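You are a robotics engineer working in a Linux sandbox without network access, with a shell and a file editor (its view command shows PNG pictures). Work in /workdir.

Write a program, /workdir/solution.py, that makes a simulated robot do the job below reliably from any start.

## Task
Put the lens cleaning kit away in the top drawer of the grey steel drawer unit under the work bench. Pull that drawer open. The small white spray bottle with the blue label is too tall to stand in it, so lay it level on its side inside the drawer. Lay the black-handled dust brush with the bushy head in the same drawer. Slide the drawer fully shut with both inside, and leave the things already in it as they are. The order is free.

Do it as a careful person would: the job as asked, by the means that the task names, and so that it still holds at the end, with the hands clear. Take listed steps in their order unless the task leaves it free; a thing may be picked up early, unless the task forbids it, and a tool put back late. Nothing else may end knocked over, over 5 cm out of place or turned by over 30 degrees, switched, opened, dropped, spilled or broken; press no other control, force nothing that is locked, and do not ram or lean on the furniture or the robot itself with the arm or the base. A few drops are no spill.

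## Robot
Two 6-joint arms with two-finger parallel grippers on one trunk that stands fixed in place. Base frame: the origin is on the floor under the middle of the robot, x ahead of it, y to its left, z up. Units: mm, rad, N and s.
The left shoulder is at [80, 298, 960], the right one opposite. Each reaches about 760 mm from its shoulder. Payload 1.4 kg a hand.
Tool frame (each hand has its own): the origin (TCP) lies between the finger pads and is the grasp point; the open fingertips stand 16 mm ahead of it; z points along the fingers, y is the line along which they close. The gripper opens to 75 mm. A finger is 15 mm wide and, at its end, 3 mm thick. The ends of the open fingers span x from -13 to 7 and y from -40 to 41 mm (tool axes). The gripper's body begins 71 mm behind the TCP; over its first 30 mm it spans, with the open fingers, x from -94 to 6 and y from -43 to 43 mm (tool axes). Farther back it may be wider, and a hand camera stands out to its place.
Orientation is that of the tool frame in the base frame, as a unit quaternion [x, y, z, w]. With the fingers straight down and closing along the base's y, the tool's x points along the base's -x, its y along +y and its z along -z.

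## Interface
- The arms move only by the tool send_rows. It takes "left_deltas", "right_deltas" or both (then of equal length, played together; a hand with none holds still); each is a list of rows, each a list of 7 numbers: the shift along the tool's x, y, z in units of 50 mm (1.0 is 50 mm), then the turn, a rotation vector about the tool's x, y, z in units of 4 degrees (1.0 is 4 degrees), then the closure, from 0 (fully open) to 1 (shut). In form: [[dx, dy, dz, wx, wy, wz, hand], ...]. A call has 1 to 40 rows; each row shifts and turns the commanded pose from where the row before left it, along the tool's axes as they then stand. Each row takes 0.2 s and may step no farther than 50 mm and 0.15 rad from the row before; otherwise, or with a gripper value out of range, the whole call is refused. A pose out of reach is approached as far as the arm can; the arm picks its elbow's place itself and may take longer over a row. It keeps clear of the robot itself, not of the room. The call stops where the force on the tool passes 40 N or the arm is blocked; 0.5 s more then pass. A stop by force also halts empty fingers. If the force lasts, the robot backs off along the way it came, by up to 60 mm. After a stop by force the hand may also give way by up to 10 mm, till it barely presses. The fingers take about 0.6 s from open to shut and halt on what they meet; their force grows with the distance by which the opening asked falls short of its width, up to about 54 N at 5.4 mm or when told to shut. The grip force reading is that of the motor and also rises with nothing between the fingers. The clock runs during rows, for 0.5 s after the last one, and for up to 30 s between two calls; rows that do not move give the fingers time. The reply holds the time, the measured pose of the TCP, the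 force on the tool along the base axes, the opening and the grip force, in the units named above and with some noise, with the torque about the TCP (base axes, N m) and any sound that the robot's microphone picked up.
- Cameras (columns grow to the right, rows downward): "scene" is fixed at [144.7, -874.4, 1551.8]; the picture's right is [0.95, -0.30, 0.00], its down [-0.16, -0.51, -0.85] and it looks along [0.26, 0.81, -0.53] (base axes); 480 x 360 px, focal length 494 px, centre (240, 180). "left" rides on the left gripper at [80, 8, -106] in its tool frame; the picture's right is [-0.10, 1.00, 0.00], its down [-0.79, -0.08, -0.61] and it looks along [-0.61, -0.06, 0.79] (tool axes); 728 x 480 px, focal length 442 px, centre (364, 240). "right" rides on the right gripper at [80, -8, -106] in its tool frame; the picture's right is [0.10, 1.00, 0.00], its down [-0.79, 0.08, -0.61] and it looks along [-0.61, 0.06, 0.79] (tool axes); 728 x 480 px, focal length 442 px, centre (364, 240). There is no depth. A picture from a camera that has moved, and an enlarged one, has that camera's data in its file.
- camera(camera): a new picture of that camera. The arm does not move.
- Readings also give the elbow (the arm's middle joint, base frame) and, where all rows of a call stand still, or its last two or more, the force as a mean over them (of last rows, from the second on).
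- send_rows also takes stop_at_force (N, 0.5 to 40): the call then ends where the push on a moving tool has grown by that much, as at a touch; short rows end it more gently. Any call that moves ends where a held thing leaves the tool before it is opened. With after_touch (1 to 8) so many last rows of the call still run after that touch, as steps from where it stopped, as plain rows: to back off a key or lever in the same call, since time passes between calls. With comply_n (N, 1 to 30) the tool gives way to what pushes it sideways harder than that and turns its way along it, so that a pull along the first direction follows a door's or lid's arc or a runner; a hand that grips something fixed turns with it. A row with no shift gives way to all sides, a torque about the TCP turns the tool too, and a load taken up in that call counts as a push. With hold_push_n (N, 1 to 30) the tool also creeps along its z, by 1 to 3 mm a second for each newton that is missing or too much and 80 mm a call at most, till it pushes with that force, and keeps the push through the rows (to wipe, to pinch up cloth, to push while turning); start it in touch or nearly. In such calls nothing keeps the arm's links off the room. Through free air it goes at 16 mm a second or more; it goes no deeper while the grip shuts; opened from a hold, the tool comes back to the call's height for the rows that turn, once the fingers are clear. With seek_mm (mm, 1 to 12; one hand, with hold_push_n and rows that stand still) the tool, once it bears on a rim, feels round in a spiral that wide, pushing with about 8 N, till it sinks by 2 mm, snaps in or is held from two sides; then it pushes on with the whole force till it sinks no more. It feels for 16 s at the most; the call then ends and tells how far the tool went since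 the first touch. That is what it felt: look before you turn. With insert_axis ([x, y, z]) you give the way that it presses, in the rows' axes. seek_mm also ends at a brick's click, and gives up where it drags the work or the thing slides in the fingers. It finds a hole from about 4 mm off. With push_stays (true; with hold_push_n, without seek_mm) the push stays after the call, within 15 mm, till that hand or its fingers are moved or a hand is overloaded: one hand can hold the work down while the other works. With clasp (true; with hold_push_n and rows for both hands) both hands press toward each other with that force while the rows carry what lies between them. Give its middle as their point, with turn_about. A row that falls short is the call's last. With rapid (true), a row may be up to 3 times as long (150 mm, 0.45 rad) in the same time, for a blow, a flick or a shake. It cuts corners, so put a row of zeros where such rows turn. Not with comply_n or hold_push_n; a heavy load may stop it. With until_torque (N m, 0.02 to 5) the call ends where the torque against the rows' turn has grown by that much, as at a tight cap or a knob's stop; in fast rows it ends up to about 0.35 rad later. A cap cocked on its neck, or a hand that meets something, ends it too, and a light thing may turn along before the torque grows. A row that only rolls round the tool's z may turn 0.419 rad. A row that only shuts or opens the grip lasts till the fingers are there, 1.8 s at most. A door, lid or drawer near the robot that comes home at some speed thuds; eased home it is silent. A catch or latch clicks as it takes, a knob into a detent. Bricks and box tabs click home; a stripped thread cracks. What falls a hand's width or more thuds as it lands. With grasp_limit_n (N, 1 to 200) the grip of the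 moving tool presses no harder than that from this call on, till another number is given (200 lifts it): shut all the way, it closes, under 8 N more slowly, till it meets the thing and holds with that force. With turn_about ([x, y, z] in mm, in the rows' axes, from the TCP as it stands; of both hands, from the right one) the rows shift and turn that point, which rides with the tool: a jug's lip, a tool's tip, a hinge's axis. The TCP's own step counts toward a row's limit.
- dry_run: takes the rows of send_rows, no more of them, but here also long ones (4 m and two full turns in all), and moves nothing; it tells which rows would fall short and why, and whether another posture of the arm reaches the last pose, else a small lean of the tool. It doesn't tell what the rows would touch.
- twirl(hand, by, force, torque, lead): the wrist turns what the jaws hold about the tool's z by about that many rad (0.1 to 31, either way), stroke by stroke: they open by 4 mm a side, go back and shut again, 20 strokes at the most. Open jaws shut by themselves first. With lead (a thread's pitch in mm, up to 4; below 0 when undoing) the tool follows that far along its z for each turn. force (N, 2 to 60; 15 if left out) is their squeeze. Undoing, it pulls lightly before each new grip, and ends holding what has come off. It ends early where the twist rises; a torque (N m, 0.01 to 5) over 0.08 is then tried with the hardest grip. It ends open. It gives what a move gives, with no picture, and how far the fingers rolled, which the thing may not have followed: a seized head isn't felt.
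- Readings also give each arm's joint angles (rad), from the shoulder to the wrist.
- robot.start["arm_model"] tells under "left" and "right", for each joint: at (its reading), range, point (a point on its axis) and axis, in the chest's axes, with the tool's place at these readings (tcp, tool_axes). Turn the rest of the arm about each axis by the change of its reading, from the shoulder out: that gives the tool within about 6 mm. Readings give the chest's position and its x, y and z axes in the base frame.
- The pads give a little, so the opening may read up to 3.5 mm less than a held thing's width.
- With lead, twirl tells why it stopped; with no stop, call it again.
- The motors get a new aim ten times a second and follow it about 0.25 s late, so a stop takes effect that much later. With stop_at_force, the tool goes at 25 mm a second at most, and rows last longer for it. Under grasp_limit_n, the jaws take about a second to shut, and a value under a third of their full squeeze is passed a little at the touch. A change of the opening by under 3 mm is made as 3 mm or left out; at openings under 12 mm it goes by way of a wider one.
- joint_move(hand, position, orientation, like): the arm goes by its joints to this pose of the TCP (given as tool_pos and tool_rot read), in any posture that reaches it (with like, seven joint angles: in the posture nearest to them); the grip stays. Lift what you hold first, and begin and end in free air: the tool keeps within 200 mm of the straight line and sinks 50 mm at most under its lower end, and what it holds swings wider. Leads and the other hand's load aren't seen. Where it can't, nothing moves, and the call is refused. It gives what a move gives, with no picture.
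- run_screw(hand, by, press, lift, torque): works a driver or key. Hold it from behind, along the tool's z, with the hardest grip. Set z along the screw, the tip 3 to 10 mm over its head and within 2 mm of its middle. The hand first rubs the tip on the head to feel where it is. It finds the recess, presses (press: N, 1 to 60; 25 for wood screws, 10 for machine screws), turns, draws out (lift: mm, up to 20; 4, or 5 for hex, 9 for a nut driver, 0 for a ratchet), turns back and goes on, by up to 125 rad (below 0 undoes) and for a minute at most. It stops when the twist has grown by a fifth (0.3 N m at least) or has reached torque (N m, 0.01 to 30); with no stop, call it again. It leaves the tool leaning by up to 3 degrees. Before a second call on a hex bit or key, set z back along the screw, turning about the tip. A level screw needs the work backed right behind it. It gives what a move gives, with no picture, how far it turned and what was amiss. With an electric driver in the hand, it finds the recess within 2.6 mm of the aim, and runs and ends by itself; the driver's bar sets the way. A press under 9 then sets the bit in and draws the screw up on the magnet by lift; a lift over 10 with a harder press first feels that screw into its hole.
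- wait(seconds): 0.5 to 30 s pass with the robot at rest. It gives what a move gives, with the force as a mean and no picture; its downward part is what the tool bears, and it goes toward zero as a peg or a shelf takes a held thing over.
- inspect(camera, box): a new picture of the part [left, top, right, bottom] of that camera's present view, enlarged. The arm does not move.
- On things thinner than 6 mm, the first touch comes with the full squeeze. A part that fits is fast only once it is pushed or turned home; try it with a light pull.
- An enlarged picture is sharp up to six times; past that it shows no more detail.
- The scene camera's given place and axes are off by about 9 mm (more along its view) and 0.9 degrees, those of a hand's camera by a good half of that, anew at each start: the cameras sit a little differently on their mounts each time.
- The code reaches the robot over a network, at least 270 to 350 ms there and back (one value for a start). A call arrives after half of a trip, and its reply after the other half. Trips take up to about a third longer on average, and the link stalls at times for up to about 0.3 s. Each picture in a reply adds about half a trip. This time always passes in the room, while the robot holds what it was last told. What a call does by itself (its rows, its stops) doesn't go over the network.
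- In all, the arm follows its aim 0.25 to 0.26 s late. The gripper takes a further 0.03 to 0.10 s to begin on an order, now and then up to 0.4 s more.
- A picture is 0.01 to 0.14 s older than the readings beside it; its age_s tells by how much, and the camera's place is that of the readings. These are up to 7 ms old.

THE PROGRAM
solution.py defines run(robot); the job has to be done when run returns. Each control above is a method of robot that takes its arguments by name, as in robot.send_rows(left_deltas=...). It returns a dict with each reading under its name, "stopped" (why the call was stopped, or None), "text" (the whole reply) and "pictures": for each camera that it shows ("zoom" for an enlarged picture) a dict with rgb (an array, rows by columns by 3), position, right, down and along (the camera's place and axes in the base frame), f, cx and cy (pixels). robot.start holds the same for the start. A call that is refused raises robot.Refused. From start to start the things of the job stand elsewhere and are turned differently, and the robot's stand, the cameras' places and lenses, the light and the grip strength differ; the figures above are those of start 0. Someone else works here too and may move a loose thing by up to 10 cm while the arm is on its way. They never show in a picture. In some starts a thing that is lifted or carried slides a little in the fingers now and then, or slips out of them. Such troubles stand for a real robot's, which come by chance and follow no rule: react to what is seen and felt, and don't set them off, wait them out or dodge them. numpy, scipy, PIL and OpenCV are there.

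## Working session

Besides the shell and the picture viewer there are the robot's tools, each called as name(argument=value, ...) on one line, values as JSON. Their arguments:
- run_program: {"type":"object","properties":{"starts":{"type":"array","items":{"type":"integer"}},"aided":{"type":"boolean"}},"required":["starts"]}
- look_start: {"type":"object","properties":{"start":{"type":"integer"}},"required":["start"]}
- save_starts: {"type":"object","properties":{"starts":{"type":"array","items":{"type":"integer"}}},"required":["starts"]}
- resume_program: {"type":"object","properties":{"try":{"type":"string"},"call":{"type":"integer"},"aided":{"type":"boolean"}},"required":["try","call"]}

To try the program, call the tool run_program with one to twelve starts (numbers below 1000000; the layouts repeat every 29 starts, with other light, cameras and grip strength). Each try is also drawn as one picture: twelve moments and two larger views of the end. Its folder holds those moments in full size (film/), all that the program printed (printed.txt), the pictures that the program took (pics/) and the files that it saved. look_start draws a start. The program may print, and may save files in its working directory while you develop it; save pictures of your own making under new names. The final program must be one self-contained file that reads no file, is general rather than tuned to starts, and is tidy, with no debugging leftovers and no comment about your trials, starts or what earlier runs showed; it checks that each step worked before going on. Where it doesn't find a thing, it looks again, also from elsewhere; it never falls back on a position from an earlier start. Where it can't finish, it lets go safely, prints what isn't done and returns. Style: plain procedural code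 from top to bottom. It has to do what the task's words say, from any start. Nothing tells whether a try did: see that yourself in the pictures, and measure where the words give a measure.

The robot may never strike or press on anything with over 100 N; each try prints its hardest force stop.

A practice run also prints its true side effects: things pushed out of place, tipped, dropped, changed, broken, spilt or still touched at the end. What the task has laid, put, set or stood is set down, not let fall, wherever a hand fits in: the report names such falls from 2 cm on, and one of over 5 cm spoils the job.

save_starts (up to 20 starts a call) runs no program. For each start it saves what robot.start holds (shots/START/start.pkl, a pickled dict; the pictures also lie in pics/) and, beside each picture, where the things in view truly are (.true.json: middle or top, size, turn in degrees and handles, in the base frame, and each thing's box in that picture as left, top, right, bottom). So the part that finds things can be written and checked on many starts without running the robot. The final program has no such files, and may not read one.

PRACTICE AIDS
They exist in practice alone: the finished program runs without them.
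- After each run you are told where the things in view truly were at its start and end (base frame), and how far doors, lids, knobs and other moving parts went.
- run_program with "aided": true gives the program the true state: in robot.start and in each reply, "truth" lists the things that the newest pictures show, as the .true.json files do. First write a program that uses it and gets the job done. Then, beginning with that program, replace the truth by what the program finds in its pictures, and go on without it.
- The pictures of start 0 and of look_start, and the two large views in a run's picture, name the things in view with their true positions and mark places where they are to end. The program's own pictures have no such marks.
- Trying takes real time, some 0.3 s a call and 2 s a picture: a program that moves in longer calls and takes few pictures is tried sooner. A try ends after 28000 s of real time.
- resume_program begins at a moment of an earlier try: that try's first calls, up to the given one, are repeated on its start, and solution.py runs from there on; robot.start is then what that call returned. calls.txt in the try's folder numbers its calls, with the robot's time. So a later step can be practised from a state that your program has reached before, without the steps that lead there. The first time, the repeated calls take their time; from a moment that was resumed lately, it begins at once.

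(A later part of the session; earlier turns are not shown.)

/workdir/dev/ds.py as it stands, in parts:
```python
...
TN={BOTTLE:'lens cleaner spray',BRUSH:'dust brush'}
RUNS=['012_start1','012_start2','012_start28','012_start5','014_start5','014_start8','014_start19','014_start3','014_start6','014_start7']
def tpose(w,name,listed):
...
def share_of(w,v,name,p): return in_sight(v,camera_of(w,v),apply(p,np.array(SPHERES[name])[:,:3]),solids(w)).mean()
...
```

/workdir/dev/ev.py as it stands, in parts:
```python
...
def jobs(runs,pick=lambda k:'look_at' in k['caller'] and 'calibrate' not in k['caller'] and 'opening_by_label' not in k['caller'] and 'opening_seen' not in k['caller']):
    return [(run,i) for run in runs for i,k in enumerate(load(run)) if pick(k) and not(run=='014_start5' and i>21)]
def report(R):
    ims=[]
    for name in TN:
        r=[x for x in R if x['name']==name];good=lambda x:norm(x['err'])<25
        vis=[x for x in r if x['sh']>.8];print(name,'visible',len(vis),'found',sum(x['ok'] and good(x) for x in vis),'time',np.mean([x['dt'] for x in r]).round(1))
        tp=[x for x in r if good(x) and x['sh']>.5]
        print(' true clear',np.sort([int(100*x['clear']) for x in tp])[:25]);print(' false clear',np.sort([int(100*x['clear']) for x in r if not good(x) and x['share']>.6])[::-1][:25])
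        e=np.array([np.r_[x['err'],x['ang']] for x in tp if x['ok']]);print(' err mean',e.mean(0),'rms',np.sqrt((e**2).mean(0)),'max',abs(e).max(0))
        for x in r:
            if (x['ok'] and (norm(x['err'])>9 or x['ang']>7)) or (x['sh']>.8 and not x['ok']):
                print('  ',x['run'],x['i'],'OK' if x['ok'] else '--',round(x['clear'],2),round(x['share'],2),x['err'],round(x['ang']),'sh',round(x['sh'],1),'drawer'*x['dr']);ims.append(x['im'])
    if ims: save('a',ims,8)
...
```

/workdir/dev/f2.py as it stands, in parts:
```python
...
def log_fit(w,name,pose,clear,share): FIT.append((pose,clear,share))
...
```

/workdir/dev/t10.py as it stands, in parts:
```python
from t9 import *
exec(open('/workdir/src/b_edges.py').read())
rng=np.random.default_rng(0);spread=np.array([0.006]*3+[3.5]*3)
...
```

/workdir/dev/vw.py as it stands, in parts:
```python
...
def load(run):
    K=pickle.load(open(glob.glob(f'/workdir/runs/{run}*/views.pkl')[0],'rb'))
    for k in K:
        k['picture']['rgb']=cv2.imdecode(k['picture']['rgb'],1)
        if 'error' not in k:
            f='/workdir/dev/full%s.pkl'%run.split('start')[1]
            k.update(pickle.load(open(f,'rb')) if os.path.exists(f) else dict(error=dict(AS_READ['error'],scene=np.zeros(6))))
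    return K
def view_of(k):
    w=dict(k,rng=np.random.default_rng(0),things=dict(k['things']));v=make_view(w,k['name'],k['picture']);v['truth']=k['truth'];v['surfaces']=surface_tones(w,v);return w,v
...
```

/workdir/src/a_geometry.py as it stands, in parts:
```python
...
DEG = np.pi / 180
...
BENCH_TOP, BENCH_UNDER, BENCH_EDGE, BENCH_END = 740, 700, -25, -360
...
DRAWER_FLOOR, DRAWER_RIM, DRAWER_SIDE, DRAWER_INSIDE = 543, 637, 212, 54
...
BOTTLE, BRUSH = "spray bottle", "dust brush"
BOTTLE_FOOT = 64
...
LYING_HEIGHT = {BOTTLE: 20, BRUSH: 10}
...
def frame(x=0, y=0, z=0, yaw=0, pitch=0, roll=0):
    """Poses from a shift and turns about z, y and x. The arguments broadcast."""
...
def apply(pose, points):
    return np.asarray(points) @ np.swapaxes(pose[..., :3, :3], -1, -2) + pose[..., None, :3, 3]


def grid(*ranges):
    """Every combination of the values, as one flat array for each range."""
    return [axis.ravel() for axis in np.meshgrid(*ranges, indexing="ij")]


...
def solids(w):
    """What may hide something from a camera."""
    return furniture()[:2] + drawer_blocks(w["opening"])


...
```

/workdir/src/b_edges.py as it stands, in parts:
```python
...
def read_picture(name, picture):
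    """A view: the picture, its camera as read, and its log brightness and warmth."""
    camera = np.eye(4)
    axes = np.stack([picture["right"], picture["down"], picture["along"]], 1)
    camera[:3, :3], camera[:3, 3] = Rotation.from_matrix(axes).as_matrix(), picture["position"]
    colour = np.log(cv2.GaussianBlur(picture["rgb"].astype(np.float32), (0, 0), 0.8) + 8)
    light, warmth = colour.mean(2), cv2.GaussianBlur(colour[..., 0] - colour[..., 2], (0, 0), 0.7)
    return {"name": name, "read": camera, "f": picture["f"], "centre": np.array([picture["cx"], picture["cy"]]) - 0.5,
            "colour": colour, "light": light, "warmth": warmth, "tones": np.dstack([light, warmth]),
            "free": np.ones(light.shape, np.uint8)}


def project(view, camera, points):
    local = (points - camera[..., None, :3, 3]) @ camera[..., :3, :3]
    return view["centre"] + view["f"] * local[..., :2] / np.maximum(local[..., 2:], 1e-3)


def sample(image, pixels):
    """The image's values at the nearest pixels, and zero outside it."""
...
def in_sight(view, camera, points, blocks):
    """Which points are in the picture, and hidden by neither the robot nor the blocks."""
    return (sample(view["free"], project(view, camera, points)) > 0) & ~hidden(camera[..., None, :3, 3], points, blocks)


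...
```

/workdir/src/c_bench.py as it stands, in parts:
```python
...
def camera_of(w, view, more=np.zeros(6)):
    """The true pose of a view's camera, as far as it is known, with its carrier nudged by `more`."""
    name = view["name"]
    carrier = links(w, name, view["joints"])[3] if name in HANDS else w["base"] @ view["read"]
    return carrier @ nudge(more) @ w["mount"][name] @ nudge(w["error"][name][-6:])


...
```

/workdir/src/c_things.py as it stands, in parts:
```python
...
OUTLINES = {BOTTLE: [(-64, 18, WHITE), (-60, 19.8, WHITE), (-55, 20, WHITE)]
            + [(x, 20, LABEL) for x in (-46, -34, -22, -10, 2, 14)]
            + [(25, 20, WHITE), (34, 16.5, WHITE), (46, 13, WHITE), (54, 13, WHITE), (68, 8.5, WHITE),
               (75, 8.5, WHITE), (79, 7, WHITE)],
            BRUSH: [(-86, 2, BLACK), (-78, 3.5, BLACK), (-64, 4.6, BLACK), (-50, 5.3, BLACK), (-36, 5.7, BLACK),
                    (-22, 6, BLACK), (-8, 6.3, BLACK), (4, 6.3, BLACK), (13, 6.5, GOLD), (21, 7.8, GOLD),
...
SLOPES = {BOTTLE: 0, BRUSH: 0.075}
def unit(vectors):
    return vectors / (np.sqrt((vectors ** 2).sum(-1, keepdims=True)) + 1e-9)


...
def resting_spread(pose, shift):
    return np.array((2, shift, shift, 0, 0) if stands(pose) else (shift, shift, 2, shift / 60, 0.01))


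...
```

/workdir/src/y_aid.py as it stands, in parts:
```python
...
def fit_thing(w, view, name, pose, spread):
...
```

```bash
cd /workdir/dev && export OMP_NUM_THREADS=1 && sed -i "s/'drawer'\*x\['dr'\]/'drawer'*bool(x['dr'])/" ev.py && cat util.py && time python3 ev.py
```

```text
import json,pickle,numpy as np,cv2,glob,os
from scipy.spatial.transform import Rotation as Ro
np.set_printoptions(precision=1,suppress=True,linewidth=200)
def start(s): return pickle.load(open(f'/workdir/shots/{s}/start.pkl','rb'))
def truth(s):
    th={}
    for c in ('scene','left','right'):
        for t in json.load(open(f'/workdir/shots/{s}/pics/000_{c}.true.json'))['things']: th.setdefault(t['name'],t)
    return th
def benchT(th):
    d=th['top drawer'];h=np.array(d['handles'][0]);ax=np.array(d['centre'])-h;ax[2]=0;ax/=np.linalg.norm(ax)
    T=np.eye(4);T[:3,0]=ax;T[:3,1]=[-ax[1],ax[0],0];T[:2,3]=(h+ax*d['now'])[:2];return T
def proj(p,X):
    X=np.atleast_2d(np.array(X,float))-p['position']
    z=X@p['along'];return np.stack([p['cx']+p['f']*(X@p['right'])/z,p['cy']+p['f']*(X@p['down'])/z],-1)
def ray(p,uv):
    return np.array(p['along'])+(uv[0]-p['cx'])/p['f']*np.array(p['right'])+(uv[1]-p['cy'])/p['f']*np.array(p['down'])
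def onz(p,uv,z):
    r=ray(p,uv);return p['position']+r*(z-p['position'][2])/r[2]
def boxedges(lo,hi):
    c=np.array([[x,y,z] for x in(lo[0],hi[0]) for y in (lo[1],hi[1]) for z in (lo[2],hi[2])],float)
    return [(c[i],c[j]) for i in range(8) for j in range(i) if bin(i^j).count('1')==1]
def draw(im,p,segs,k=1,T=np.eye(4),col=(0,255,0)):
    for a,b in segs:
        X=np.linspace(a,b,30)@T[:3,:3].T+T[:3,3];X=X[(X-p['position'])@p['along']>30]
        if len(X)>1: cv2.polylines(im,[np.clip((proj(p,X)*k-0.5)*16,-1e6,1e6).astype(np.int32)],False,col,1,cv2.LINE_AA,4)
def big(p,k,g=1): return cv2.resize((255*(p['rgb']/255.)**g).astype(np.uint8),None,fx=k,fy=k,interpolation=cv2.INTER_CUBIC)
def save(n,ims,cols=None):
    if isinstance(ims,list):
        cols=cols or len(ims);ims=list(ims)
        while len(ims)%cols: ims.append(ims[0]*0)
        ims=np.vstack([np.hstack(ims[i:i+cols]) for i in range(0,len(ims),cols)])
    cv2.imwrite('/workdir/dev/'+n+'.png',ims[...,::-1])
def loadpic(f):
    p={k:(np.array(v) if isinstance(v,list) else v) for k,v in json.load(open(f[:-4]+'.json')).items()};p['rgb']=cv2.imread(f)[...,::-1].copy();return p
def rect(p,T,o,a,b,na,nb,g=1):
    o,a,b=map(lambda x:np.array(x,float),(o,a,b))
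    X=o+np.arange(na)[None,:,None]*a+np.arange(nb)[:,None,None]*b
    uv=proj(p,X.reshape(-1,3)@T[:3,:3].T+T[:3,3]).reshape(nb,na,2).astype(np.float32)-0.5
    return cv2.remap(big(p,1,g),uv[...,0],uv[...,1],cv2.INTER_CUBIC)
spray bottle visible 33 found 28 time 1.6
 true clear [56 75 79 79 85 86 88 89 91 92 94 95 95 96 96 96 97 97 98 98 98 98 98 98 98]
 false clear [96 95 95 93 93 92 90 88 86 82 81 79 70 67 64 56 48 41 39 38 35 34]
 err mean [ 0.2 -2.  -0.9  6.7] rms [ 4.7  3.8  3.6 12.8] max [13.8  7.6 15.  26.4]
   012_start1 9 OK 0.9 0.67 [-44.4 -17.9 -30.7] 89 sh 0.3 
   012_start1 10 OK 0.94 0.87 [-48.7  24.6 -20.5] 91 sh 0.3 
   012_start1 12 OK 1.0 1.0 [ 5.1  3.3 -0.1] 26 sh 1.0 
   012_start1 13 OK 0.98 0.93 [ 1.6 -5.  -1.6] 26 sh 0.8 
   012_start1 14 -- 0.95 0.57 [-5.9  2.8  2. ] 27 sh 0.8 
   012_start1 15 OK 0.99 1.0 [13.8 -6.  -0.2] 24 sh 1.0 
   012_start1 16 OK 1.0 1.0 [-5.4 -1.1  0.2] 26 sh 1.0 
   012_start1 19 OK 0.99 1.0 [-5.1 -2.5  0. ] 26 sh 1.0 
   012_start1 20 OK 1.0 1.0 [ 2.9 -3.9  0.1] 26 sh 1.0 
   012_start1 22 OK 1.0 1.0 [0.8 3.6 0. ] 25 sh 1.0 
   012_start1 23 OK 0.82 1.0 [-478.1   45.5 -197.3] 84 sh 0.0 
   012_start2 10 OK 0.87 0.77 [ -43.5   51.8 -135.5] 90 sh 0.5 
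   012_start28 10 OK 0.95 0.83 [-45.2  36.5 -34. ] 89 sh 0.8 
   012_start28 11 OK 0.75 1.0 [ -1.   -2.2 -15. ] 0 sh 1.0 
   012_start28 13 OK 0.71 1.0 [-243.5   54.8  415.6] 90 sh 0.0 
   012_start5 9 OK 0.65 0.97 [-240.7   51.8  177. ] 90 sh 0.0 
   012_start5 10 OK 0.8 0.97 [-240.9  152.9  180.8] 90 sh 0.0 
   012_start5 18 OK 0.68 1.0 [ 43.9 516.4 197.7] 84 sh 0.0 drawer
   012_start5 22 OK 0.88 1.0 [-10.5  -0.7  -0.3] 1 sh 1.0 drawer
   014_start5 21 OK 0.96 1.0 [6.4 7.6 0.3] 1 sh 1.0 drawer
   014_start8 9 OK 0.93 0.97 [-44.4 -11.8 -40.7] 90 sh 0.7 
   014_start19 9 OK 0.92 0.97 [-45.1   5.5 -36.2] 92 sh 0.5 
   014_start19 18 -- 0.56 1.0 [-3.   4.6 -2.8] 1 sh 1.0 drawer
   014_start3 8 OK 0.82 0.9 [-44.4  58.3 -23.2] 90 sh 0.8 
   014_start3 10 OK 0.89 0.93 [-47.   15.6 -26.2] 90 sh 0.5 
   014_start6 8 OK 0.97 1.0 [-43.   34.4 -75.1] 90 sh 1.0 
   014_start6 9 OK 0.96 0.63 [-45.7 -21.  -31.3] 90 sh 0.3 
dust brush visible 37 found 32 time 1.4
 true clear [56 72 76 78 79 80 82 82 84 85 85 86 86 86 86 87 87 87 87 87 87 88 88 88 88]
 false clear [87 71 70 65 64 64 60 59 57 55 54 54 52 52 51 51 49 49 48 47 47 47 47 47 46]
 err mean [ 1.8 -0.1  0.4  1.8] rms [6.7 4.9 0.9 2.6] max [14.9 12.8  2.5  6.6]
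   012_start1 13 OK 0.82 1.0 [-11.8  -2.1   0.8] 0 sh 1.0 
   012_start1 14 OK 0.76 1.0 [-9.8 -4.6  1. ] 1 sh 1.0 
   012_start1 15 -- 0.57 1.0 [-17.9  -6.1  -1.5] 1 sh 1.0 
   012_start1 19 OK 0.87 1.0 [  91.9 -261.6    6. ] 23 sh 1.0 
   012_start1 21 -- 0.4 1.0 [   0.1  104.5 -197.2] 19 sh 1.0 
   012_start1 22 OK 0.72 0.96 [ 121.8 -295.5    1.5] 32 sh 0.4 
   012_start1 23 OK 0.93 1.0 [-1.2  9.7  0.2] 1 sh 1.0 
   012_start2 8 OK 0.91 1.0 [7.7 5.7 0.9] 0 sh 1.0 
   012_start2 10 OK 0.85 0.86 [12.1  4.5  0.8] 0 sh 1.0 
   012_start28 11 OK 0.88 1.0 [12.2 -6.7  1. ] 0 sh 1.0 
   012_start28 12 OK 0.65 1.0 [-170.9  439.8 -197.1] 169 sh 0.0 
   012_start28 13 OK 0.65 0.89 [-129.2  436.9 -197.5] 160 sh 0.0 
   012_start28 20 OK 0.86 1.0 [  5.2 -10.7  -0.3] 1 sh 1.0 drawer
   014_start5 19 OK 0.89 1.0 [11.1  0.5  0.1] 7 sh 1.0 
   014_start5 21 OK 0.87 1.0 [14.9 12.8 -0.8] 7 sh 1.0 
   014_start8 20 OK 0.73 1.0 [ 6.7 -6.3 -0.7] 1 sh 1.0 drawer
   014_start3 10 OK 0.64 1.0 [-332.6 -109.5 -196.3] 111 sh 0.9 
   014_start6 20 OK 0.7 1.0 [ 90.1 -42.7   0.9] 103 sh 1.0 drawer
   014_start7 8 OK 0.87 1.0 [-4.9 -7.9 -0.8] 1 sh 1.0 
real	1m54.426s
user	3m25.837s
sys	0m11.105s
```

View /workdir/start0/pics/000_scene.png

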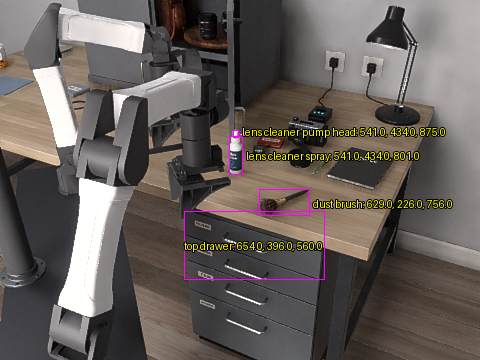

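View /workdir/dev/a.png

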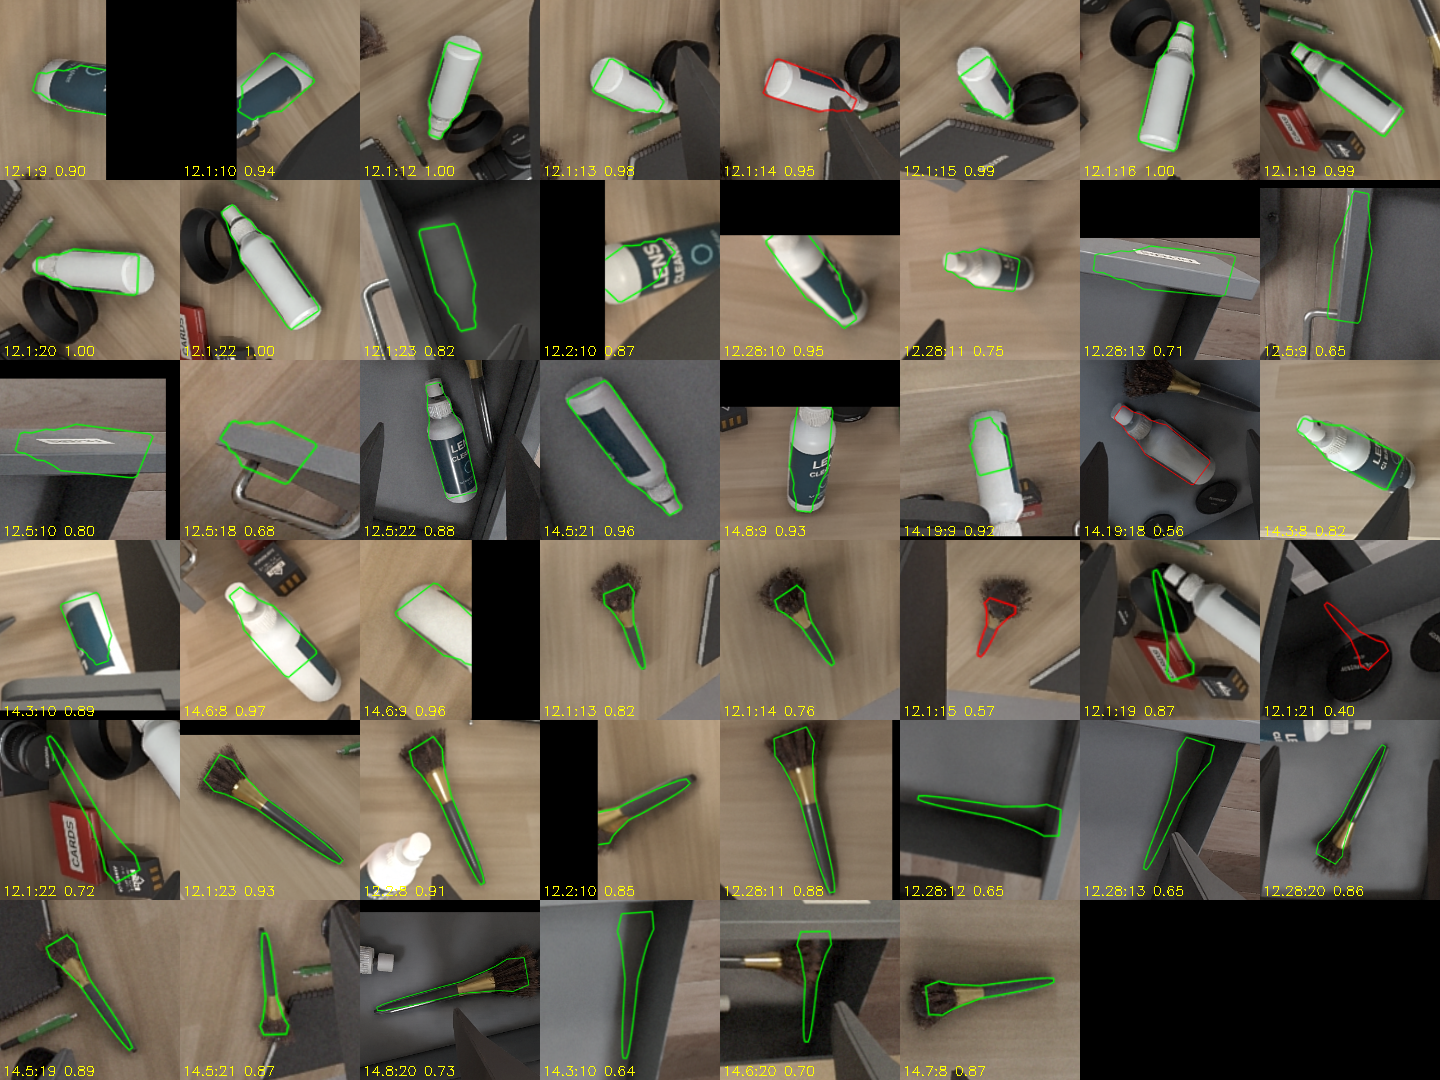

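```bash
ls /workdir /workdir/dev
```

```text
/workdir:
build.sh
dev
pics
runs
shots
solution.py
src
start0

/workdir/dev:
a.png
al0.py
armgeo.py
b.png
c1.py
c2.py
c3.py
c4.py
c5.py
c6.py
cal.pkl
cal_run.py
cl.py
core0.py
ds.py
e1.py
e2.py
e3.py
ev.pkl
ev.py
f1.py
f2.py
f3.py
f4.py
fr.py
full28.pkl
full38.pkl
full5.pkl
g_run_keep.py
hands.py
hands0.png
hands1.png
l1.py
lg.sh
m1.py
mk.py
o1.py
o2.py
o3.py
obs.pkl
scenes0.png
scenes1.png
scenes2.png
sol_012.py
src_v1
summ.py
summ2.py
t1.py
t10.py
t11.py
t2.py
t20.py
t21.py
t3.py
t4.py
t5.py
t6.py
t7.py
t8.py
t9.py
util.py
v1.py
vw.py
```

```bash
cd /workdir/dev && export OMP_NUM_THREADS=1 && time python3 f2.py 'range(29)'
```

```text
0 l10>320  | l 14 31 +0 gz -32 gx-1 lean 0 mis 0 berth [-161.   70.] -90 | l 28 16 +2 gz -24 gx1 lean 0 mis -0 berth [-81.  10.] 90 | l10>0  2s
1 r10>169 l22>320  | r 14 27 +0 gz -32 gx-1 lean 0 mis 0 berth [-181.  -10.] -67 | r 22 14 +0 gz -0 gx1 lean 21 mis -0 berth [-101.   10.] -67 | l22>151 l10>0  2s
2 r10>320  | l 14 27 +0 gz -20 gx-1 lean 0 mis 0 berth [-121.  110.] -135 | l 13 11 +-4 gz 45 gx-1 lean -21 mis 20 berth [-181.  -30.] -135 | r10>0  2s
3 l10>320  | l 14 31 +0 gz -20 gx-1 lean 0 mis 0 berth [-161.   10.] -90 | r 28 15 +2 gz -24 gx1 lean 0 mis -0 berth [-81.  10.] -90 | l10>0  2s
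4 l10>169 l22>320  | l 14 29 +0 gz -32 gx-1 lean 0 mis 0 berth [-141.   90.] -112 | r 28 21 +-4 gz 36 gx-1 lean 0 mis 0 berth [-101.  -30.] 45 | l22>151 l10>0  2s
5 l10>188 l22>320  | l 14 31 +0 gz -20 gx-1 lean 0 mis 0 berth [-161.   70.] -90 | r -11 11 +-0 gz 0 gx-1 lean 42 mis -0 berth [-161.  -50.] -22 | l22>151 l10>0  3s
6 l10>207 l22>320  | l 14 31 +0 gz -32 gx-1 lean 0 mis 0 berth [-161.   10.] 90 | r 27 13 +-4 gz 36 gx-1 lean 7 mis -0 berth [-81.  50.] 90 | l22>151 l10>0  3s
7 r10>320  | l 14 15 +0 gz -32 gx-1 lean 0 mis 0 berth [-101.   10.] 180 | l 27 8 +4 gz -36 gx1 lean 7 mis -0 berth [-181.   70.] 45 | r10>0  2s
8 r10>320  | l 14 24 +0 gz -32 gx-1 lean 0 mis 0 berth [-101.   90.] -112 | l -4 15 +-4 gz 45 gx-1 lean 35 mis 9 berth [-201.   10.] -90 | r10>0  2s
9 r10>320  | r 14 31 +0 gz -20 gx-1 lean -0 mis 0 berth [-161.  -10.] 90 | l 28 17 +2 gz -24 gx1 lean 0 mis -0 berth [-101.   30.] 90 | r10>0  1s
10 r10>320  | r 14 31 +0 gz -25 gx-1 lean -0 mis 0 berth [-161.  -10.] 90 | l 25 18 +-1 gz 12 gx-1 lean -14 mis -0 berth [-101.   50.] -90 | r10>0  2s
11 l10>207 l22>320  | l 14 31 +0 gz -32 gx-1 lean 0 mis 0 berth [-161.   30.] 90 | l 23 12 +4 gz -45 gx1 lean -21 mis -0 berth [-81. -30.] -135 | l22>151 l10>0  3s
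12 l10>320  | l 14 31 +0 gz -20 gx-1 lean 0 mis 0 berth [-161.  -10.] 90 | r 29 15 +-2 gz 24 gx-1 lean 0 mis 0 berth [-81.  30.] 90 | l10>0  2s
13 l10>320  | l 14 31 +0 gz -20 gx-1 lean 0 mis 0 berth [-161.  -10.] 90 | r 29 17 +-2 gz 24 gx-1 lean 0 mis 0 berth [-101.   50.] 90 | l10>0  1s
14 r10>282 l22>301  | r 14 30 +0 gz -25 gx-1 lean 0 mis 0 berth [-142.2   30. ] 90 | l 15 11 +-0 gz 0 gx-1 lean 21 mis 10 berth [-142.2  150. ] 0 | r10>0  2s
15 l10>320  | r 14 14 +14 gz -25 gx-1 lean 0 mis 0 berth [-101.  -50.] 158 | r 24 14 +0 gz -0 gx1 lean -14 mis -0 berth [-161.   30.] 158 | l10>0  1s
16 l10>320  | l 14 31 +0 gz -32 gx1 lean -0 mis -0 berth [-161.  -10.] 90 | l 28 19 +-0 gz 0 gx-1 lean 0 mis 0 berth [-101.   70.] -90 | l10>0  2s
17 r10>169 l22>320  | l 14 31 +0 gz -20 gx-1 lean 0 mis 0 berth [-161.   50.] -90 | r 23 15 +1 gz -12 gx1 lean 21 mis -0 berth [-81.  70.] -90 | l22>151 r10>0  2s
18 l10>320  | r 14 15 +0 gz -32 gx-1 lean 0 mis 0 berth [-101.  -70.] 180 | r 28 20 +4 gz -36 gx1 lean 0 mis -0 berth [-161.   50.] -112 | l10>0  1s
19 r10>320  | r 14 29 +0 gz -20 gx-1 lean -0 mis 0 berth [-141.   10.] 112 | l 7 8 +4 gz -45 gx1 lean 28 mis 10 berth [-81.  50.] 135 | r10>0  1s
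20 r10>320  | l 14 14 +0 gz -32 gx-1 lean -0 mis 0 berth [-101.   30.] 158 | l 22 14 +-1 gz 12 gx-1 lean 21 mis 0 berth [-121.  110.] 0 | r10>0  2s
21 r10>320  | l 14 16 +0 gz -20 gx-1 lean 0 mis 0 berth [-121.  110.] -158 | l 22 17 +2 gz -24 gx1 lean 21 mis -0 berth [-161.  -10.] 45 | r10>0  2s
22 l10>207 l22>320  | l 13 31 +0 gz -20 gx-1 lean -0 mis 0 berth [-161.   70.] -90 | l 29 21 +-0 gz 0 gx-1 lean 0 mis -0 berth [-101.   10.] -90 | l22>151 l10>0  2s
23 l10>320  | r 14 13 +0 gz -20 gx-1 lean 0 mis 0 berth [-101.  -50.] -135 | r 27 22 +4 gz -45 gx1 lean 0 mis -0 berth [-201.   10.] -90 | l10>0  2s
24 r10>320  | r 14 31 +0 gz -32 gx-1 lean -0 mis 0 berth [-161.  -10.] 90 | l 22 23 +0 gz -0 gx1 lean -21 mis -0 berth [-101.   90.] 90 | r10>0  1s
25 l10>169 l22>320  | l 14 31 +0 gz -20 gx-1 lean 0 mis 0 berth [-161.   50.] -90 | r 27 13 +2 gz -24 gx1 lean -7 mis -0 berth [-81.  90.] -90 | l22>151 l10>0  2s
26 r10>151 l22>320  | l 14 29 +0 gz -32 gx-1 lean -0 mis 0 berth [-141.   70.] -112 | r 22 17 +0 gz -0 gx1 lean 21 mis -0 berth [-161.  -50.] 180 | l22>151 r10>0  2s
27 l10>320  | r 14 27 +0 gz -20 gx-1 lean 0 mis 0 berth [-121.  -10.] -135 | r 29 29 +-0 gz 0 gx-1 lean 0 mis 0 berth [-181.   50.] 68 | l10>0  2s
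28 l10>320  | r 14 14 +14 gz -25 gx-1 lean 0 mis 0 berth [-101.  -50.] -158 | r 28 17 +-4 gz 36 gx-1 lean 0 mis -0 berth [-161.   30.] 68 | l10>0  2s
real	0m30.022s
user	0m54.745s
sys	0m0.508s
```

```bash
cd /workdir/dev && export OMP_NUM_THREADS=1 && cat > st.py <<'E'
from ev import *
np.set_printoptions(precision=2,suppress=True,linewidth=200)
def job(a):
    run,i=a;k=load(run)[i];w,v=view_of(k);cam=camera_of(w,v);out=[]
    c=v['colour'];T3=np.dstack([c.mean(2),c[...,0]-c[...,2],c[...,1]-(c[...,0]+c[...,2])/2])
    for name in TN:
        T=tpose(w,name,k['truth'])
        if T is None or share_of(w,v,name,T)<.9: continue
        p,clear,share=fit_thing(w,v,name,T,resting_spread(T,5))
        if clear<.55: continue
        o=np.array(OUTLINES[name]);cc=apply(p,np.c_[o[:,0],0*o[:,0],SLOPES[name]*o[:,0]]);n=unit(np.cross(p[:3,0],cc-cam[:3,3]))
        row={}
        for paint in sorted(set(o[:,2])):
            m=o[:,2]==paint
            ins=np.concatenate([sample(T3,project(v,cam,cc[m]+n[m]*o[m,1:2]*f)) for f in(-.6,-.3,0,.3,.6)])
            ou=np.concatenate([sample(T3,project(v,cam,cc[m]+n[m]*(o[m,1:2]+f)*s)) for f in(5,9,13) for s in(-1,1)])
            row[int(paint)]=np.median(ins,0)-np.median(ou,0)
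        out.append((name,'drawer' if p[2,3]<700 else 'bench',run,i,np.median(ou,0),row))
    return out
if __name__=='__main__':
    from multiprocessing import Pool
    R=sum(Pool(2).map(job,jobs(RUNS)),[])
    for r in sorted(R,key=lambda r:r[:2]): print(r[0][:5],r[1],r[2][9:],r[3],r[4],*r[5].values())
E
python3 st.py
```

```text
dust  bench 1 8 [4.3  0.41 0.04] [-0.43 -0.34 -0.03] [0.08 0.28 0.12] [-0.58 -0.03 -0.09]
dust  bench 1 12 [4.38 0.42 0.03] [-0.62 -0.34 -0.03] [0.03 0.27 0.12] [-0.81 -0.06 -0.08]
dust  bench 1 13 [4.54 0.42 0.03] [-0.45 -0.29 -0.03] [0.04 0.23 0.08] [-0.86 -0.08 -0.07]
dust  bench 1 14 [3.96 0.4  0.02] [-0.37 -0.29 -0.03] [0.46 0.21 0.08] [-0.56 -0.06 -0.07]
dust  bench 1 15 [4.59 0.41 0.02] [-0.42 -0.24 -0.03] [-0.09  0.11  0.04] [-0.9  -0.14 -0.06]
dust  bench 1 16 [4.3  0.41 0.03] [-0.46 -0.38 -0.03] [0.07 0.31 0.12] [-0.69 -0.04 -0.08]
dust  bench 1 19 [4.41 0.39 0.03] [-0.44 -0.36 -0.04] [0.21 0.2  0.1 ] [-0.71 -0.02 -0.07]
dust  bench 1 21 [4.53 0.35 0.02] [-0.71 -0.22 -0.02] [-0.29  0.33  0.1 ] [-0.94 -0.06 -0.07]
dust  bench 1 23 [4.5  0.4  0.03] [-0.54 -0.38 -0.04] [0.   0.31 0.13] [-0.98 -0.04 -0.08]
dust  bench 2 8 [4.52 0.4  0.02] [-0.53 -0.34 -0.04] [0.12 0.27 0.12] [-0.71 -0.01 -0.08]
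dust  bench 2 10 [2.02 0.2  0.  ] [-0.5  -0.32 -0.03] [0.1  0.23 0.12] [-2.02 -0.2   0.  ]
dust  bench 28 11 [4.   0.45 0.02] [-0.52 -0.29 -0.03] [0.1  0.31 0.12] [-0.46  0.01 -0.08]
dust  bench 5 8 [4.28 0.39 0.01] [-0.28 -0.34 -0.03] [0.32 0.22 0.11] [-0.59  0.02 -0.06]
dust  bench 5 16 [4.46 0.41 0.01] [-0.4  -0.34 -0.03] [-0.03  0.34  0.14] [-0.72 -0.07 -0.08]
dust  bench 5 18 [4.51 0.37 0.02] [-0.51 -0.32 -0.04] [0.   0.35 0.13] [-0.51 -0.03 -0.08]
dust  bench 5 8 [ 4.2  0.4 -0. ] [-0.25 -0.33 -0.03] [0.38 0.13 0.09] [-0.48  0.   -0.04]
dust  bench 5 17 [ 3.93  0.32 -0.  ] [-0.31 -0.34 -0.03] [0.4  0.27 0.12] [-0.2   0.06 -0.06]
dust  bench 5 19 [ 3.85  0.33 -0.01] [-0.35 -0.35 -0.03] [0.46 0.26 0.12] [-0.06  0.02 -0.02]
dust  bench 5 21 [ 4.12  0.33 -0.01] [-0.45 -0.32 -0.03] [0.45 0.27 0.12] [-0.28  0.03 -0.06]
dust  bench 8 9 [1.93 0.16 0.  ] [-0.39 -0.32 -0.03] [0.19 0.35 0.14] [-1.93 -0.16  0.  ]
dust  bench 8 10 [4.42 0.35 0.01] [-0.45 -0.32 -0.03] [0.26 0.33 0.13] [-0.53 -0.01 -0.06]
dust  bench 19 8 [4.44 0.3  0.01] [-0.22 -0.26 -0.02] [0.14 0.22 0.1 ] [-0.82  0.   -0.06]
dust  bench 3 8 [4.37 0.31 0.03] [-0.29 -0.29 -0.02] [0.47 0.15 0.09] [-0.73  0.03 -0.06]
dust  bench 6 8 [4.15 0.48 0.01] [-0.65 -0.27 -0.04] [0.05 0.26 0.12] [-0.42 -0.   -0.02]
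dust  bench 7 8 [4.   0.36 0.01] [-0.38 -0.34 -0.03] [0.49 0.23 0.12] [-0.68  0.01 -0.09]
dust  drawer 2 17 [3.69 0.07 0.02] [-0.69  0.05 -0.01] [-0.08  0.75  0.16] [-0.3   0.35 -0.07]
dust  drawer 28 20 [ 4.24  0.06 -0.01] [-0.98  0.08 -0.01] [-0.47  0.53  0.1 ] [-0.81  0.35 -0.02]
dust  drawer 5 22 [3.43 0.02 0.  ] [-0.33  0.02 -0.  ] [0.72 0.67 0.13] [-0.82  0.24 -0.02]
dust  drawer 8 20 [ 3.51  0.08 -0.01] [-0.68  0.05 -0.01] [0.67 0.7  0.15] [-0.72  0.33 -0.07]
dust  drawer 19 18 [ 3.49 -0.06 -0.01] [-0.63  0.04 -0.02] [0.12 0.73 0.15] [-0.73  0.33 -0.06]
dust  drawer 3 18 [ 4.19 -0.11  0.01] [-0.9   0.08 -0.03] [-0.03  0.79  0.14] [-1.1   0.39 -0.06]
dust  drawer 6 19 [ 4.33  0.14 -0.  ] [-0.49  0.01 -0.  ] [0.11 0.54 0.14] [-0.52  0.37 -0.04]
dust  drawer 6 20 [ 4.25  0.18 -0.01] [-0.39 -0.02  0.01] [0.27 0.37 0.09] [-0.84  0.35 -0.02]
dust  drawer 6 21 [4.13 0.16 0.  ] [-0.51  0.01  0.01] [-0.18  0.66  0.16] [-0.76  0.39 -0.04]
dust  drawer 7 18 [ 3.59 -0.02 -0.01] [-0.63  0.04  0.01] [-0.02  0.8   0.16] [-0.32  0.33 -0.06]
spray bench 1 12 [4.18 0.37 0.03] [ 1.02 -0.35 -0.01] [ 1.02 -0.37 -0.01]
spray bench 1 15 [4.25 0.4  0.03] [ 0.9  -0.27 -0.02] [ 1.06 -0.39 -0.02]
spray bench 1 16 [4.27 0.38 0.03] [ 1.2  -0.35 -0.01] [ 0.97 -0.38 -0.01]
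spray bench 1 19 [4.61 0.37 0.03] [ 1.16 -0.32 -0.01] [ 0.57 -0.38 -0.01]
spray bench 1 20 [4.32 0.38 0.02] [ 0.96 -0.36 -0.01] [ 0.96 -0.37 -0.01]
spray bench 1 22 [4.41 0.38 0.03] [ 1.21 -0.35 -0.01] [ 0.89 -0.38 -0.01]
spray bench 2 8 [4.84 0.4  0.04] [ 0.62 -0.35 -0.02] [ 0.66 -0.4  -0.04]
spray bench 28 11 [4.83 0.41 0.01] [ 0.22 -0.32 -0.01] [-0.26 -0.34  0.  ]
spray bench 5 8 [4.81 0.36 0.01] [ 0.56 -0.38 -0.02] [ 0.66 -0.37 -0.01]
spray bench 5 8 [4.72 0.37 0.01] [ 0.55 -0.37 -0.02] [ 0.64 -0.38 -0.01]
spray bench 8 10 [4.57 0.38 0.01] [ 0.74 -0.36 -0.01] [ 0.01 -0.51  0.01]
spray bench 19 8 [4.54 0.36 0.02] [ 0.68 -0.31 -0.01] [ 0.82 -0.4  -0.01]
spray bench 6 8 [4.84 0.5  0.03] [ 0.7  -0.41 -0.02] [ 0.66 -0.44 -0.02]
spray bench 7 8 [4.53 0.31 0.02] [ 0.68 -0.32 -0.01] [ 0.91 -0.35 -0.01]
spray drawer 2 17 [4.08 0.02 0.01] [0.68 0.04 0.01] [-0.52 -0.25  0.07]
spray drawer 28 20 [ 3.52  0.08 -0.  ] [0.77 0.04 0.01] [ 0.24 -0.48  0.08]
spray drawer 5 16 [ 3.97 -0.03 -0.  ] [0.88 0.03 0.01] [ 0.05 -0.25  0.03]
spray drawer 5 22 [ 4.22 -0.04 -0.01] [0.69 0.02 0.01] [-0.24 -0.31  0.05]
spray drawer 5 19 [ 3.95 -0.02 -0.01] [0.73 0.04 0.01] [-0.28 -0.27  0.03]
spray drawer 5 21 [ 4.19 -0.02 -0.02] [0.68 0.02 0.01] [-0.13 -0.2   0.03]
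spray drawer 8 20 [ 3.8   0.03 -0.01] [0.76 0.04 0.01] [0.83 0.01 0.01]
spray drawer 19 18 [3.68 0.01 0.  ] [0.73 0.08 0.01] [0.88 0.03 0.01]
spray drawer 3 18 [ 3.88 -0.06  0.01] [0.9  0.04 0.01] [-0.2  -0.46  0.09]
spray drawer 6 19 [4.37 0.12 0.01] [0.68 0.   0.01] [ 0.48 -0.02  0.01]
spray drawer 6 20 [3.49 0.15 0.01] [ 1.3  -0.01  0.01] [ 1.1  -0.05  0.02]
spray drawer 6 21 [4.06 0.15 0.01] [0.75 0.   0.01] [ 0.44 -0.04  0.03]
spray drawer 7 18 [ 3.91 -0.13 -0.01] [0.85 0.04 0.01] [1.07 0.02 0.01]
```

```bash
cd /workdir && cp -r src dev/src_v2 && cat > src/c_things.py <<'E'


# ---------------------------------------------------------------- finding the things

# Tones tell how light, how warm and how green something is against the grey of the drawer's floor.
# Each paint shows in either of two tones.
WHITE, LABEL, BLACK, GOLD, BROWN = range(5)
PAINTS = np.array([[(0.8, 0.03, 0), (0.4, 0.03, 0)], [(0.7, 0.03, 0), (-0.3, -0.3, 0.06)],
                   [(-0.7, 0.04, 0), (-0.4, 0.04, 0)], [(-0.3, 0.66, 0.15), (0.5, 0.62, 0.14)],
                   [(-0.8, 0.33, -0.05), (-0.4, 0.37, -0.04)]], np.float32)
WOOD = np.array((0, 0.37, 0.025), np.float32)
TONE_SPREAD = np.array((0.4, 0.13, 0.05), np.float32)
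# Rows of x, radius and paint along each thing; the first and the last row are its ends.
OUTLINES = {BOTTLE: [(-64, 18, WHITE), (-60, 19.8, WHITE), (-55, 20, WHITE)]
            + [(x, 20, LABEL) for x in (-46, -34, -22, -10, 2, 14)]
            + [(25, 20, WHITE), (34, 16.5, WHITE), (46, 13, WHITE), (54, 13, WHITE), (68, 8.5, WHITE),
               (75, 8.5, WHITE), (79, 7, WHITE)],
            BRUSH: [(-86, 2, BLACK), (-78, 3.5, BLACK), (-64, 4.6, BLACK), (-50, 5.3, BLACK), (-36, 5.7, BLACK),
                    (-22, 6, BLACK), (-8, 6.3, BLACK), (4, 6.3, BLACK), (13, 6.5, GOLD), (21, 7.8, GOLD),
                    (29, 9.3, GOLD), (37, 10.4, GOLD), (50, 13, BROWN), (62, 17, BROWN), (78, 14, BROWN)]}
MARKS = {BOTTLE: (30, WHITE), BRUSH: (29, GOLD)}
SLOPES = {BOTTLE: 0, BRUSH: 0.075}


def unit(vectors):
    return vectors / (np.sqrt((vectors ** 2).sum(-1, keepdims=True)) + 1e-9)


def stands(pose):
    return pose[2, 0] > 0.7


def surfaces(w, step):
    """Points on the near part of the bench and on the floor of the open drawer."""
    bench = grid(np.arange(BENCH_EDGE + 5, 320, step), np.arange(BENCH_END + 5, 380, step), [BENCH_TOP])
    floor = grid(np.arange(DRAWER_INSIDE + 10 - w["opening"], 40, step), np.arange(-200, 201, step), [DRAWER_FLOOR])
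    return np.r_[np.stack(bench, 1), np.stack(floor, 1)]


def surface_tones(w, view):
    """The tones of the drawer's floor and of the bench in a view."""
    camera, spots = camera_of(w, view), surfaces(w, 10)
    spots = spots[in_sight(view, camera, spots, solids(w)) & (spots[:, 0] < 220)]
    tones = sample(view["tones"], project(view, camera, spots))
    parts = tones[spots[:, 2] < BENCH_TOP], tones[spots[:, 2] == BENCH_TOP]
    return np.array([np.median(part if len(part) > 20 else view["tones"][view["free"] > 0], axis=0) for part in parts])


def tone_match(tones, expected):
    return np.exp(-((tones - expected) ** 2 @ (0.5 / (TONE_SPREAD * np.float32((2.2, 1.4, 1.4))) ** 2)))


def outline_match(view, camera, name, poses, width):
    """For each pose, how well each point of the thing's outline shows (NaN where out of sight), and the points' parts.

    A point shows where the picture steps from the surface to its paint within that many mm, and has
    that paint farther inside.
    """
    rows = np.array(OUTLINES[name], np.float32)
    arc, sides = np.array((40, 90, 140)) * DEG, np.zeros(len(rows) - 2)
    x, radius, paint = np.concatenate([rows[1:-1], rows[1:-1], rows[[0, 0, 0, -1, -1, -1]]]).T
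    angle = np.r_[sides, sides + np.pi, -arc, arc].astype(np.float32)[:, None]
    local = (inv(camera) @ poses).astype(np.float32)
    centres = apply(local, np.c_[x, 0 * x, SLOPES[name] * x])
    sight, axis = unit(centres), local[:, None, :3, 0]
    facing = (axis * sight).sum(-1, keepdims=True)
    across = np.cos(angle) * unit(np.cross(axis, sight))
    rim = centres + radius[:, None] * (across - np.sin(angle) * np.sign(facing) * unit(sight - facing * axis))
    outward = unit(across * (abs(facing) + 0.05) + np.sin(angle) * unit(axis - facing * sight))
    pixels = [project(view, np.eye(4), rim + outward * step[:, None]).astype(np.float32)
              for step in (-0.5 * radius, -np.minimum(width, 0.8 * radius), width + 4.0 * (paint == BROWN))]
    core, inside, outside = (cv2.remap(view["tones"], one, None, cv2.INTER_LINEAR)[:, :, None] for one in pixels)
    on_bench = (poses[:, 2, 3] > BENCH_TOP).astype(int)[:, None, None]
    expected = PAINTS[paint.astype(int)] - WOOD * on_bench[..., None].astype(np.float32)
    step = ((inside - outside) * expected) @ TONE_SPREAD ** -2 / (expected ** 2 @ TONE_SPREAD ** -2)
    match = np.clip(2 * step - 0.2, 0.15, 1) * tone_match(core - view["surfaces"][on_bench], expected)
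    seen = (sample(view["free"], pixels[1]) > 0) & (sample(view["free"], pixels[2]) > 0) & (abs(facing[..., 0]) < 0.94)
    return np.where(seen, match.max(-1), np.nan), paint + 10 * (x > 0) * (paint == WHITE)


def evidence(view, camera, name, poses, width):
    parts = np.array_split(poses, len(poses) // 5000 + 1)
    return np.concatenate([np.nansum(outline_match(view, camera, name, part, width)[0] - 0.25, axis=1) for part in parts])


def fit_thing(w, view, name, pose, spread):
    """Fit the thing's outline near a pose, within about that spread of its x, y, z, yaw and pitch.

    Gives the pose, how well the outline shows (0 to 1), and the share of it that is in sight.
    """
    camera = camera_of(w, view)
    finest = 2.2 * norm(pose[:3, 3] - camera[:3, 3]) / view["f"]
    tries = w["rng"].normal(size=(1500, 5))
    for width in np.geomspace(max(5, finest), finest, 9):
        poses = pose @ frame(*(tries * spread).T)
        best = tries[np.argsort(0.1 * (tries ** 2).sum(1) - evidence(view, camera, name, poses, width))[:25]]
        scatter = w["rng"].multivariate_normal(np.zeros(5), np.cov(best.T) + 1e-4 * np.eye(5), 300)
        tries = np.concatenate([best, best[w["rng"].integers(25, size=300)] + 0.9 * scatter])
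    pose = pose @ frame(*(best[:8].mean(0) * spread))
    (match,), part = outline_match(view, camera, name, pose[None], 1.8 * finest)
    seen = ~np.isnan(match)
    by_part = [match[seen & (part == one)].mean() for one in set(part[seen])] or [0]
    return pose, (min(by_part) + np.mean(by_part)) / 2, seen.mean()


def resting_spread(pose, shift):
    return np.array((2, shift, shift, 0, 0) if stands(pose) else (shift, shift, 2, shift / 60, 0.01))


def find_thing(w, view, name):
    """The pose in which the thing shows in a view, on the bench or in the drawer, or None."""
    camera, (mark, paint) = camera_of(w, view), MARKS[name]
    small = cv2.resize(view["light"], None, fx=0.25, fy=0.25, interpolation=cv2.INTER_AREA)
    lighter = view["light"] - cv2.resize(median_filter(small, 35), view["light"].shape[::-1])
    postures = [(frame(z=LYING_HEIGHT[name], yaw=np.arange(0, 360, 6) * DEG) @ frame(-mark), LYING_HEIGHT[name], 700)]
    if name == BOTTLE:
        postures.append((frame(z=BOTTLE_FOOT, pitch=-np.pi / 2)[None], BOTTLE_FOOT + mark, 99999))
    spots, poses = surfaces(w, 4), []
    on_bench = (spots[:, 2] == BENCH_TOP).astype(int)
    for turned, height, count in postures:
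        marks = spots + (0, 0, height)
        pixels = project(view, camera, marks)
        tones = sample(view["tones"], pixels) - view["surfaces"][on_bench] + WOOD * on_bench[:, None]
        tones[:, 0] = sample(lighter, pixels)
        value = tone_match(tones, PAINTS[paint, 0]) * in_sight(view, camera, marks, solids(w))
        value *= unit(camera[:3, 3] - spots)[:, 2] > (0.1 if height > 50 else 0.35)
        likely = np.argsort(-value)[:count]
        poses.append((frame(*spots[likely[value[likely] > 0]].T)[:, None] @ turned).reshape(-1, 4, 4))
    poses, fits = np.concatenate(poses), []
    if len(poses) == 0:
        return None
    score = evidence(view, camera, name, poses, 4)
    for _ in range(5):
        guess = poses[score.argmax()]
        fits.append(fit_thing(w, view, name, guess, resting_spread(guess, 4)))
        score[(norm(poses[:, :3, 3] - guess[:3, 3], axis=1) < 25) & (poses[:, :3, 0] @ guess[:3, 0] > 0.9)] = -np.inf
    pose, clear, share = max(fits, key=lambda fit: (fit[1] - 0.2) * fit[2])
    log_fit(w, name, pose, clear, share)
    return pose if clear > 0.5 and share > 0.6 else None
E
python3 - <<'E'
s=open('/workdir/src/b_edges.py').read()
s=s.replace('''its log brightness and warmth."""''','''its log brightness, warmth and green tint."""''')
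s=s.replace('''    return {"name": name, "read": camera''','''    tint = cv2.GaussianBlur(1.5 * (colour[..., 1] - light), (0, 0), 0.7)
    return {"name": name, "read": camera''').replace("np.dstack([light, warmth])","np.dstack([light, warmth, tint])")
open('/workdir/src/b_edges.py','w').write(s)
E
cd dev && export OMP_NUM_THREADS=1 && time python3 ev.py
```

```text
spray bottle visible 33 found 23 time 1.7
 true clear [53 58 65 65 67 69 70 71 71 74 78 78 79 83 83 87 89 90 91 92 93 93 94 95]
 false clear [85 78 73 72 70 69 60 59 56 55 51 50 50 48 45 45 45 44 44 43 43 41 41 41 41]
 err mean [ 0.7 -1.2  0.4  8.3] rms [ 4.8  4.2  3.1 14.3] max [ 9.8 10.   6.1 27.2]
   012_start1 12 OK 0.93 1.0 [-5.5  3.8  4.6] 25 sh 1.0 
   012_start1 13 OK 0.89 0.82 [ 7.  -5.8  1.7] 27 sh 0.8 
   012_start1 14 -- 0.78 0.59 [-5.5  0.9  1.3] 28 sh 0.8 
   012_start1 15 OK 0.83 1.0 [ 9.8 -2.7  1.6] 25 sh 1.0 
   012_start1 16 OK 0.96 1.0 [-4.5 -1.4  0.3] 26 sh 1.0 
   012_start1 19 OK 0.92 1.0 [-3.5 -0.7 -0.3] 26 sh 1.0 
   012_start1 20 OK 0.95 1.0 [-8.2 -0.7  6.1] 26 sh 1.0 
   012_start1 21 OK 0.5 1.0 [-244.4  -12.  -196.8] 94 sh 0.7 
   012_start1 22 OK 0.94 1.0 [ 0.7  4.  -0.1] 26 sh 1.0 
   012_start1 23 OK 0.86 1.0 [-478.1   51.1 -196.7] 85 sh 0.0 
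   012_start28 10 OK 0.59 0.85 [-45.7  31.9 -28.6] 91 sh 0.8 
   012_start28 11 -- 0.37 1.0 [-44.4  33.2 -25.4] 90 sh 1.0 
   012_start28 20 -- 0.42 0.91 [-29.7 -12.2  -0.5] 173 sh 1.0 drawer
   012_start5 9 OK 0.55 0.88 [-240.7 -288.8  200.5] 90 sh 0.0 
   012_start5 10 OK 0.56 0.97 [-242.   148.5  175.1] 89 sh 0.0 
   012_start5 16 OK 0.73 0.65 [-32.2  -5.7   0.4] 1 sh 1.0 drawer
   014_start5 8 OK 0.71 1.0 [-43.3   9.3 -37.9] 91 sh 1.0 
   014_start5 21 OK 0.84 1.0 [ 8.7 10.  -0.1] 1 sh 1.0 drawer
   014_start8 9 OK 0.51 0.91 [-43.4 -15.2 -42.5] 89 sh 0.7 
   014_start8 10 OK 0.6 0.79 [-42.8 -24.3 -51.7] 90 sh 1.0 
   014_start19 9 OK 0.7 0.91 [-41.3   5.9 -21.9] 92 sh 0.5 
   014_start3 8 -- 0.37 0.82 [-44.2  71.  -29.9] 90 sh 0.8 
   014_start6 8 OK 0.79 1.0 [-44.5  36.5 -77.3] 90 sh 1.0 
   014_start6 19 OK 0.8 1.0 [ 6.1 -8.7 -0.8] 1 sh 1.0 drawer
   014_start6 21 OK 0.74 1.0 [82.3 17.3  2.8] 5 sh 1.0 drawer
   014_start7 11 OK 0.5 1.0 [-240.3 -269.2  280.7] 90 sh 0.0 
dust brush visible 37 found 34 time 1.5
 true clear [36 58 60 61 63 65 67 68 68 71 71 72 72 72 73 73 73 75 75 75 76 77 78 79 80]
 false clear [74 18 17 17 16 13 13 12 11]
 err mean [ 3.  -0.5  0.3  1.5] rms [6.8 3.9 2.  2.3] max [20.3  8.1  6.3  8.1]
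   012_start1 15 -- 0.37 1.0 [-12.   -5.5  -1.9] 1 sh 1.0 
   012_start1 21 -- 0.07 0.03 [340.9 -97.8   0.2] 96 sh 1.0 
   012_start2 8 OK 0.8 1.0 [ 9.6  2.9 -0.8] 1 sh 1.0 
   012_start2 10 OK 0.58 0.81 [3.  6.7 6.3] 1 sh 1.0 
   012_start28 11 OK 0.73 1.0 [11.  -8.1 -0.4] 3 sh 1.0 
   012_start28 20 OK 0.61 1.0 [20.3 -2.6 -3.6] 8 sh 1.0 drawer
   014_start5 8 OK 0.72 1.0 [ 9.8 -0.1  1.3] 1 sh 1.0 
   014_start5 19 OK 0.72 1.0 [10.8  0.6  0.3] 5 sh 1.0 
   014_start5 21 OK 0.75 1.0 [30.5 14.2 -4.2] 4 sh 1.0 
   014_start8 20 OK 0.71 1.0 [ 7.2 -6.   2.2] 0 sh 1.0 drawer
   014_start19 10 OK 0.74 0.91 [13.  -7.4 -3.5] 3 sh 0.9 
   014_start6 8 OK 0.78 0.88 [ 8.3  3.1 -3.2] 1 sh 1.0 
   014_start6 19 OK 0.65 0.97 [ 9.6 -3.9  3.8] 1 sh 1.0 drawer
real	2m2.865s
user	3m41.995s
sys	0m10.659s
```

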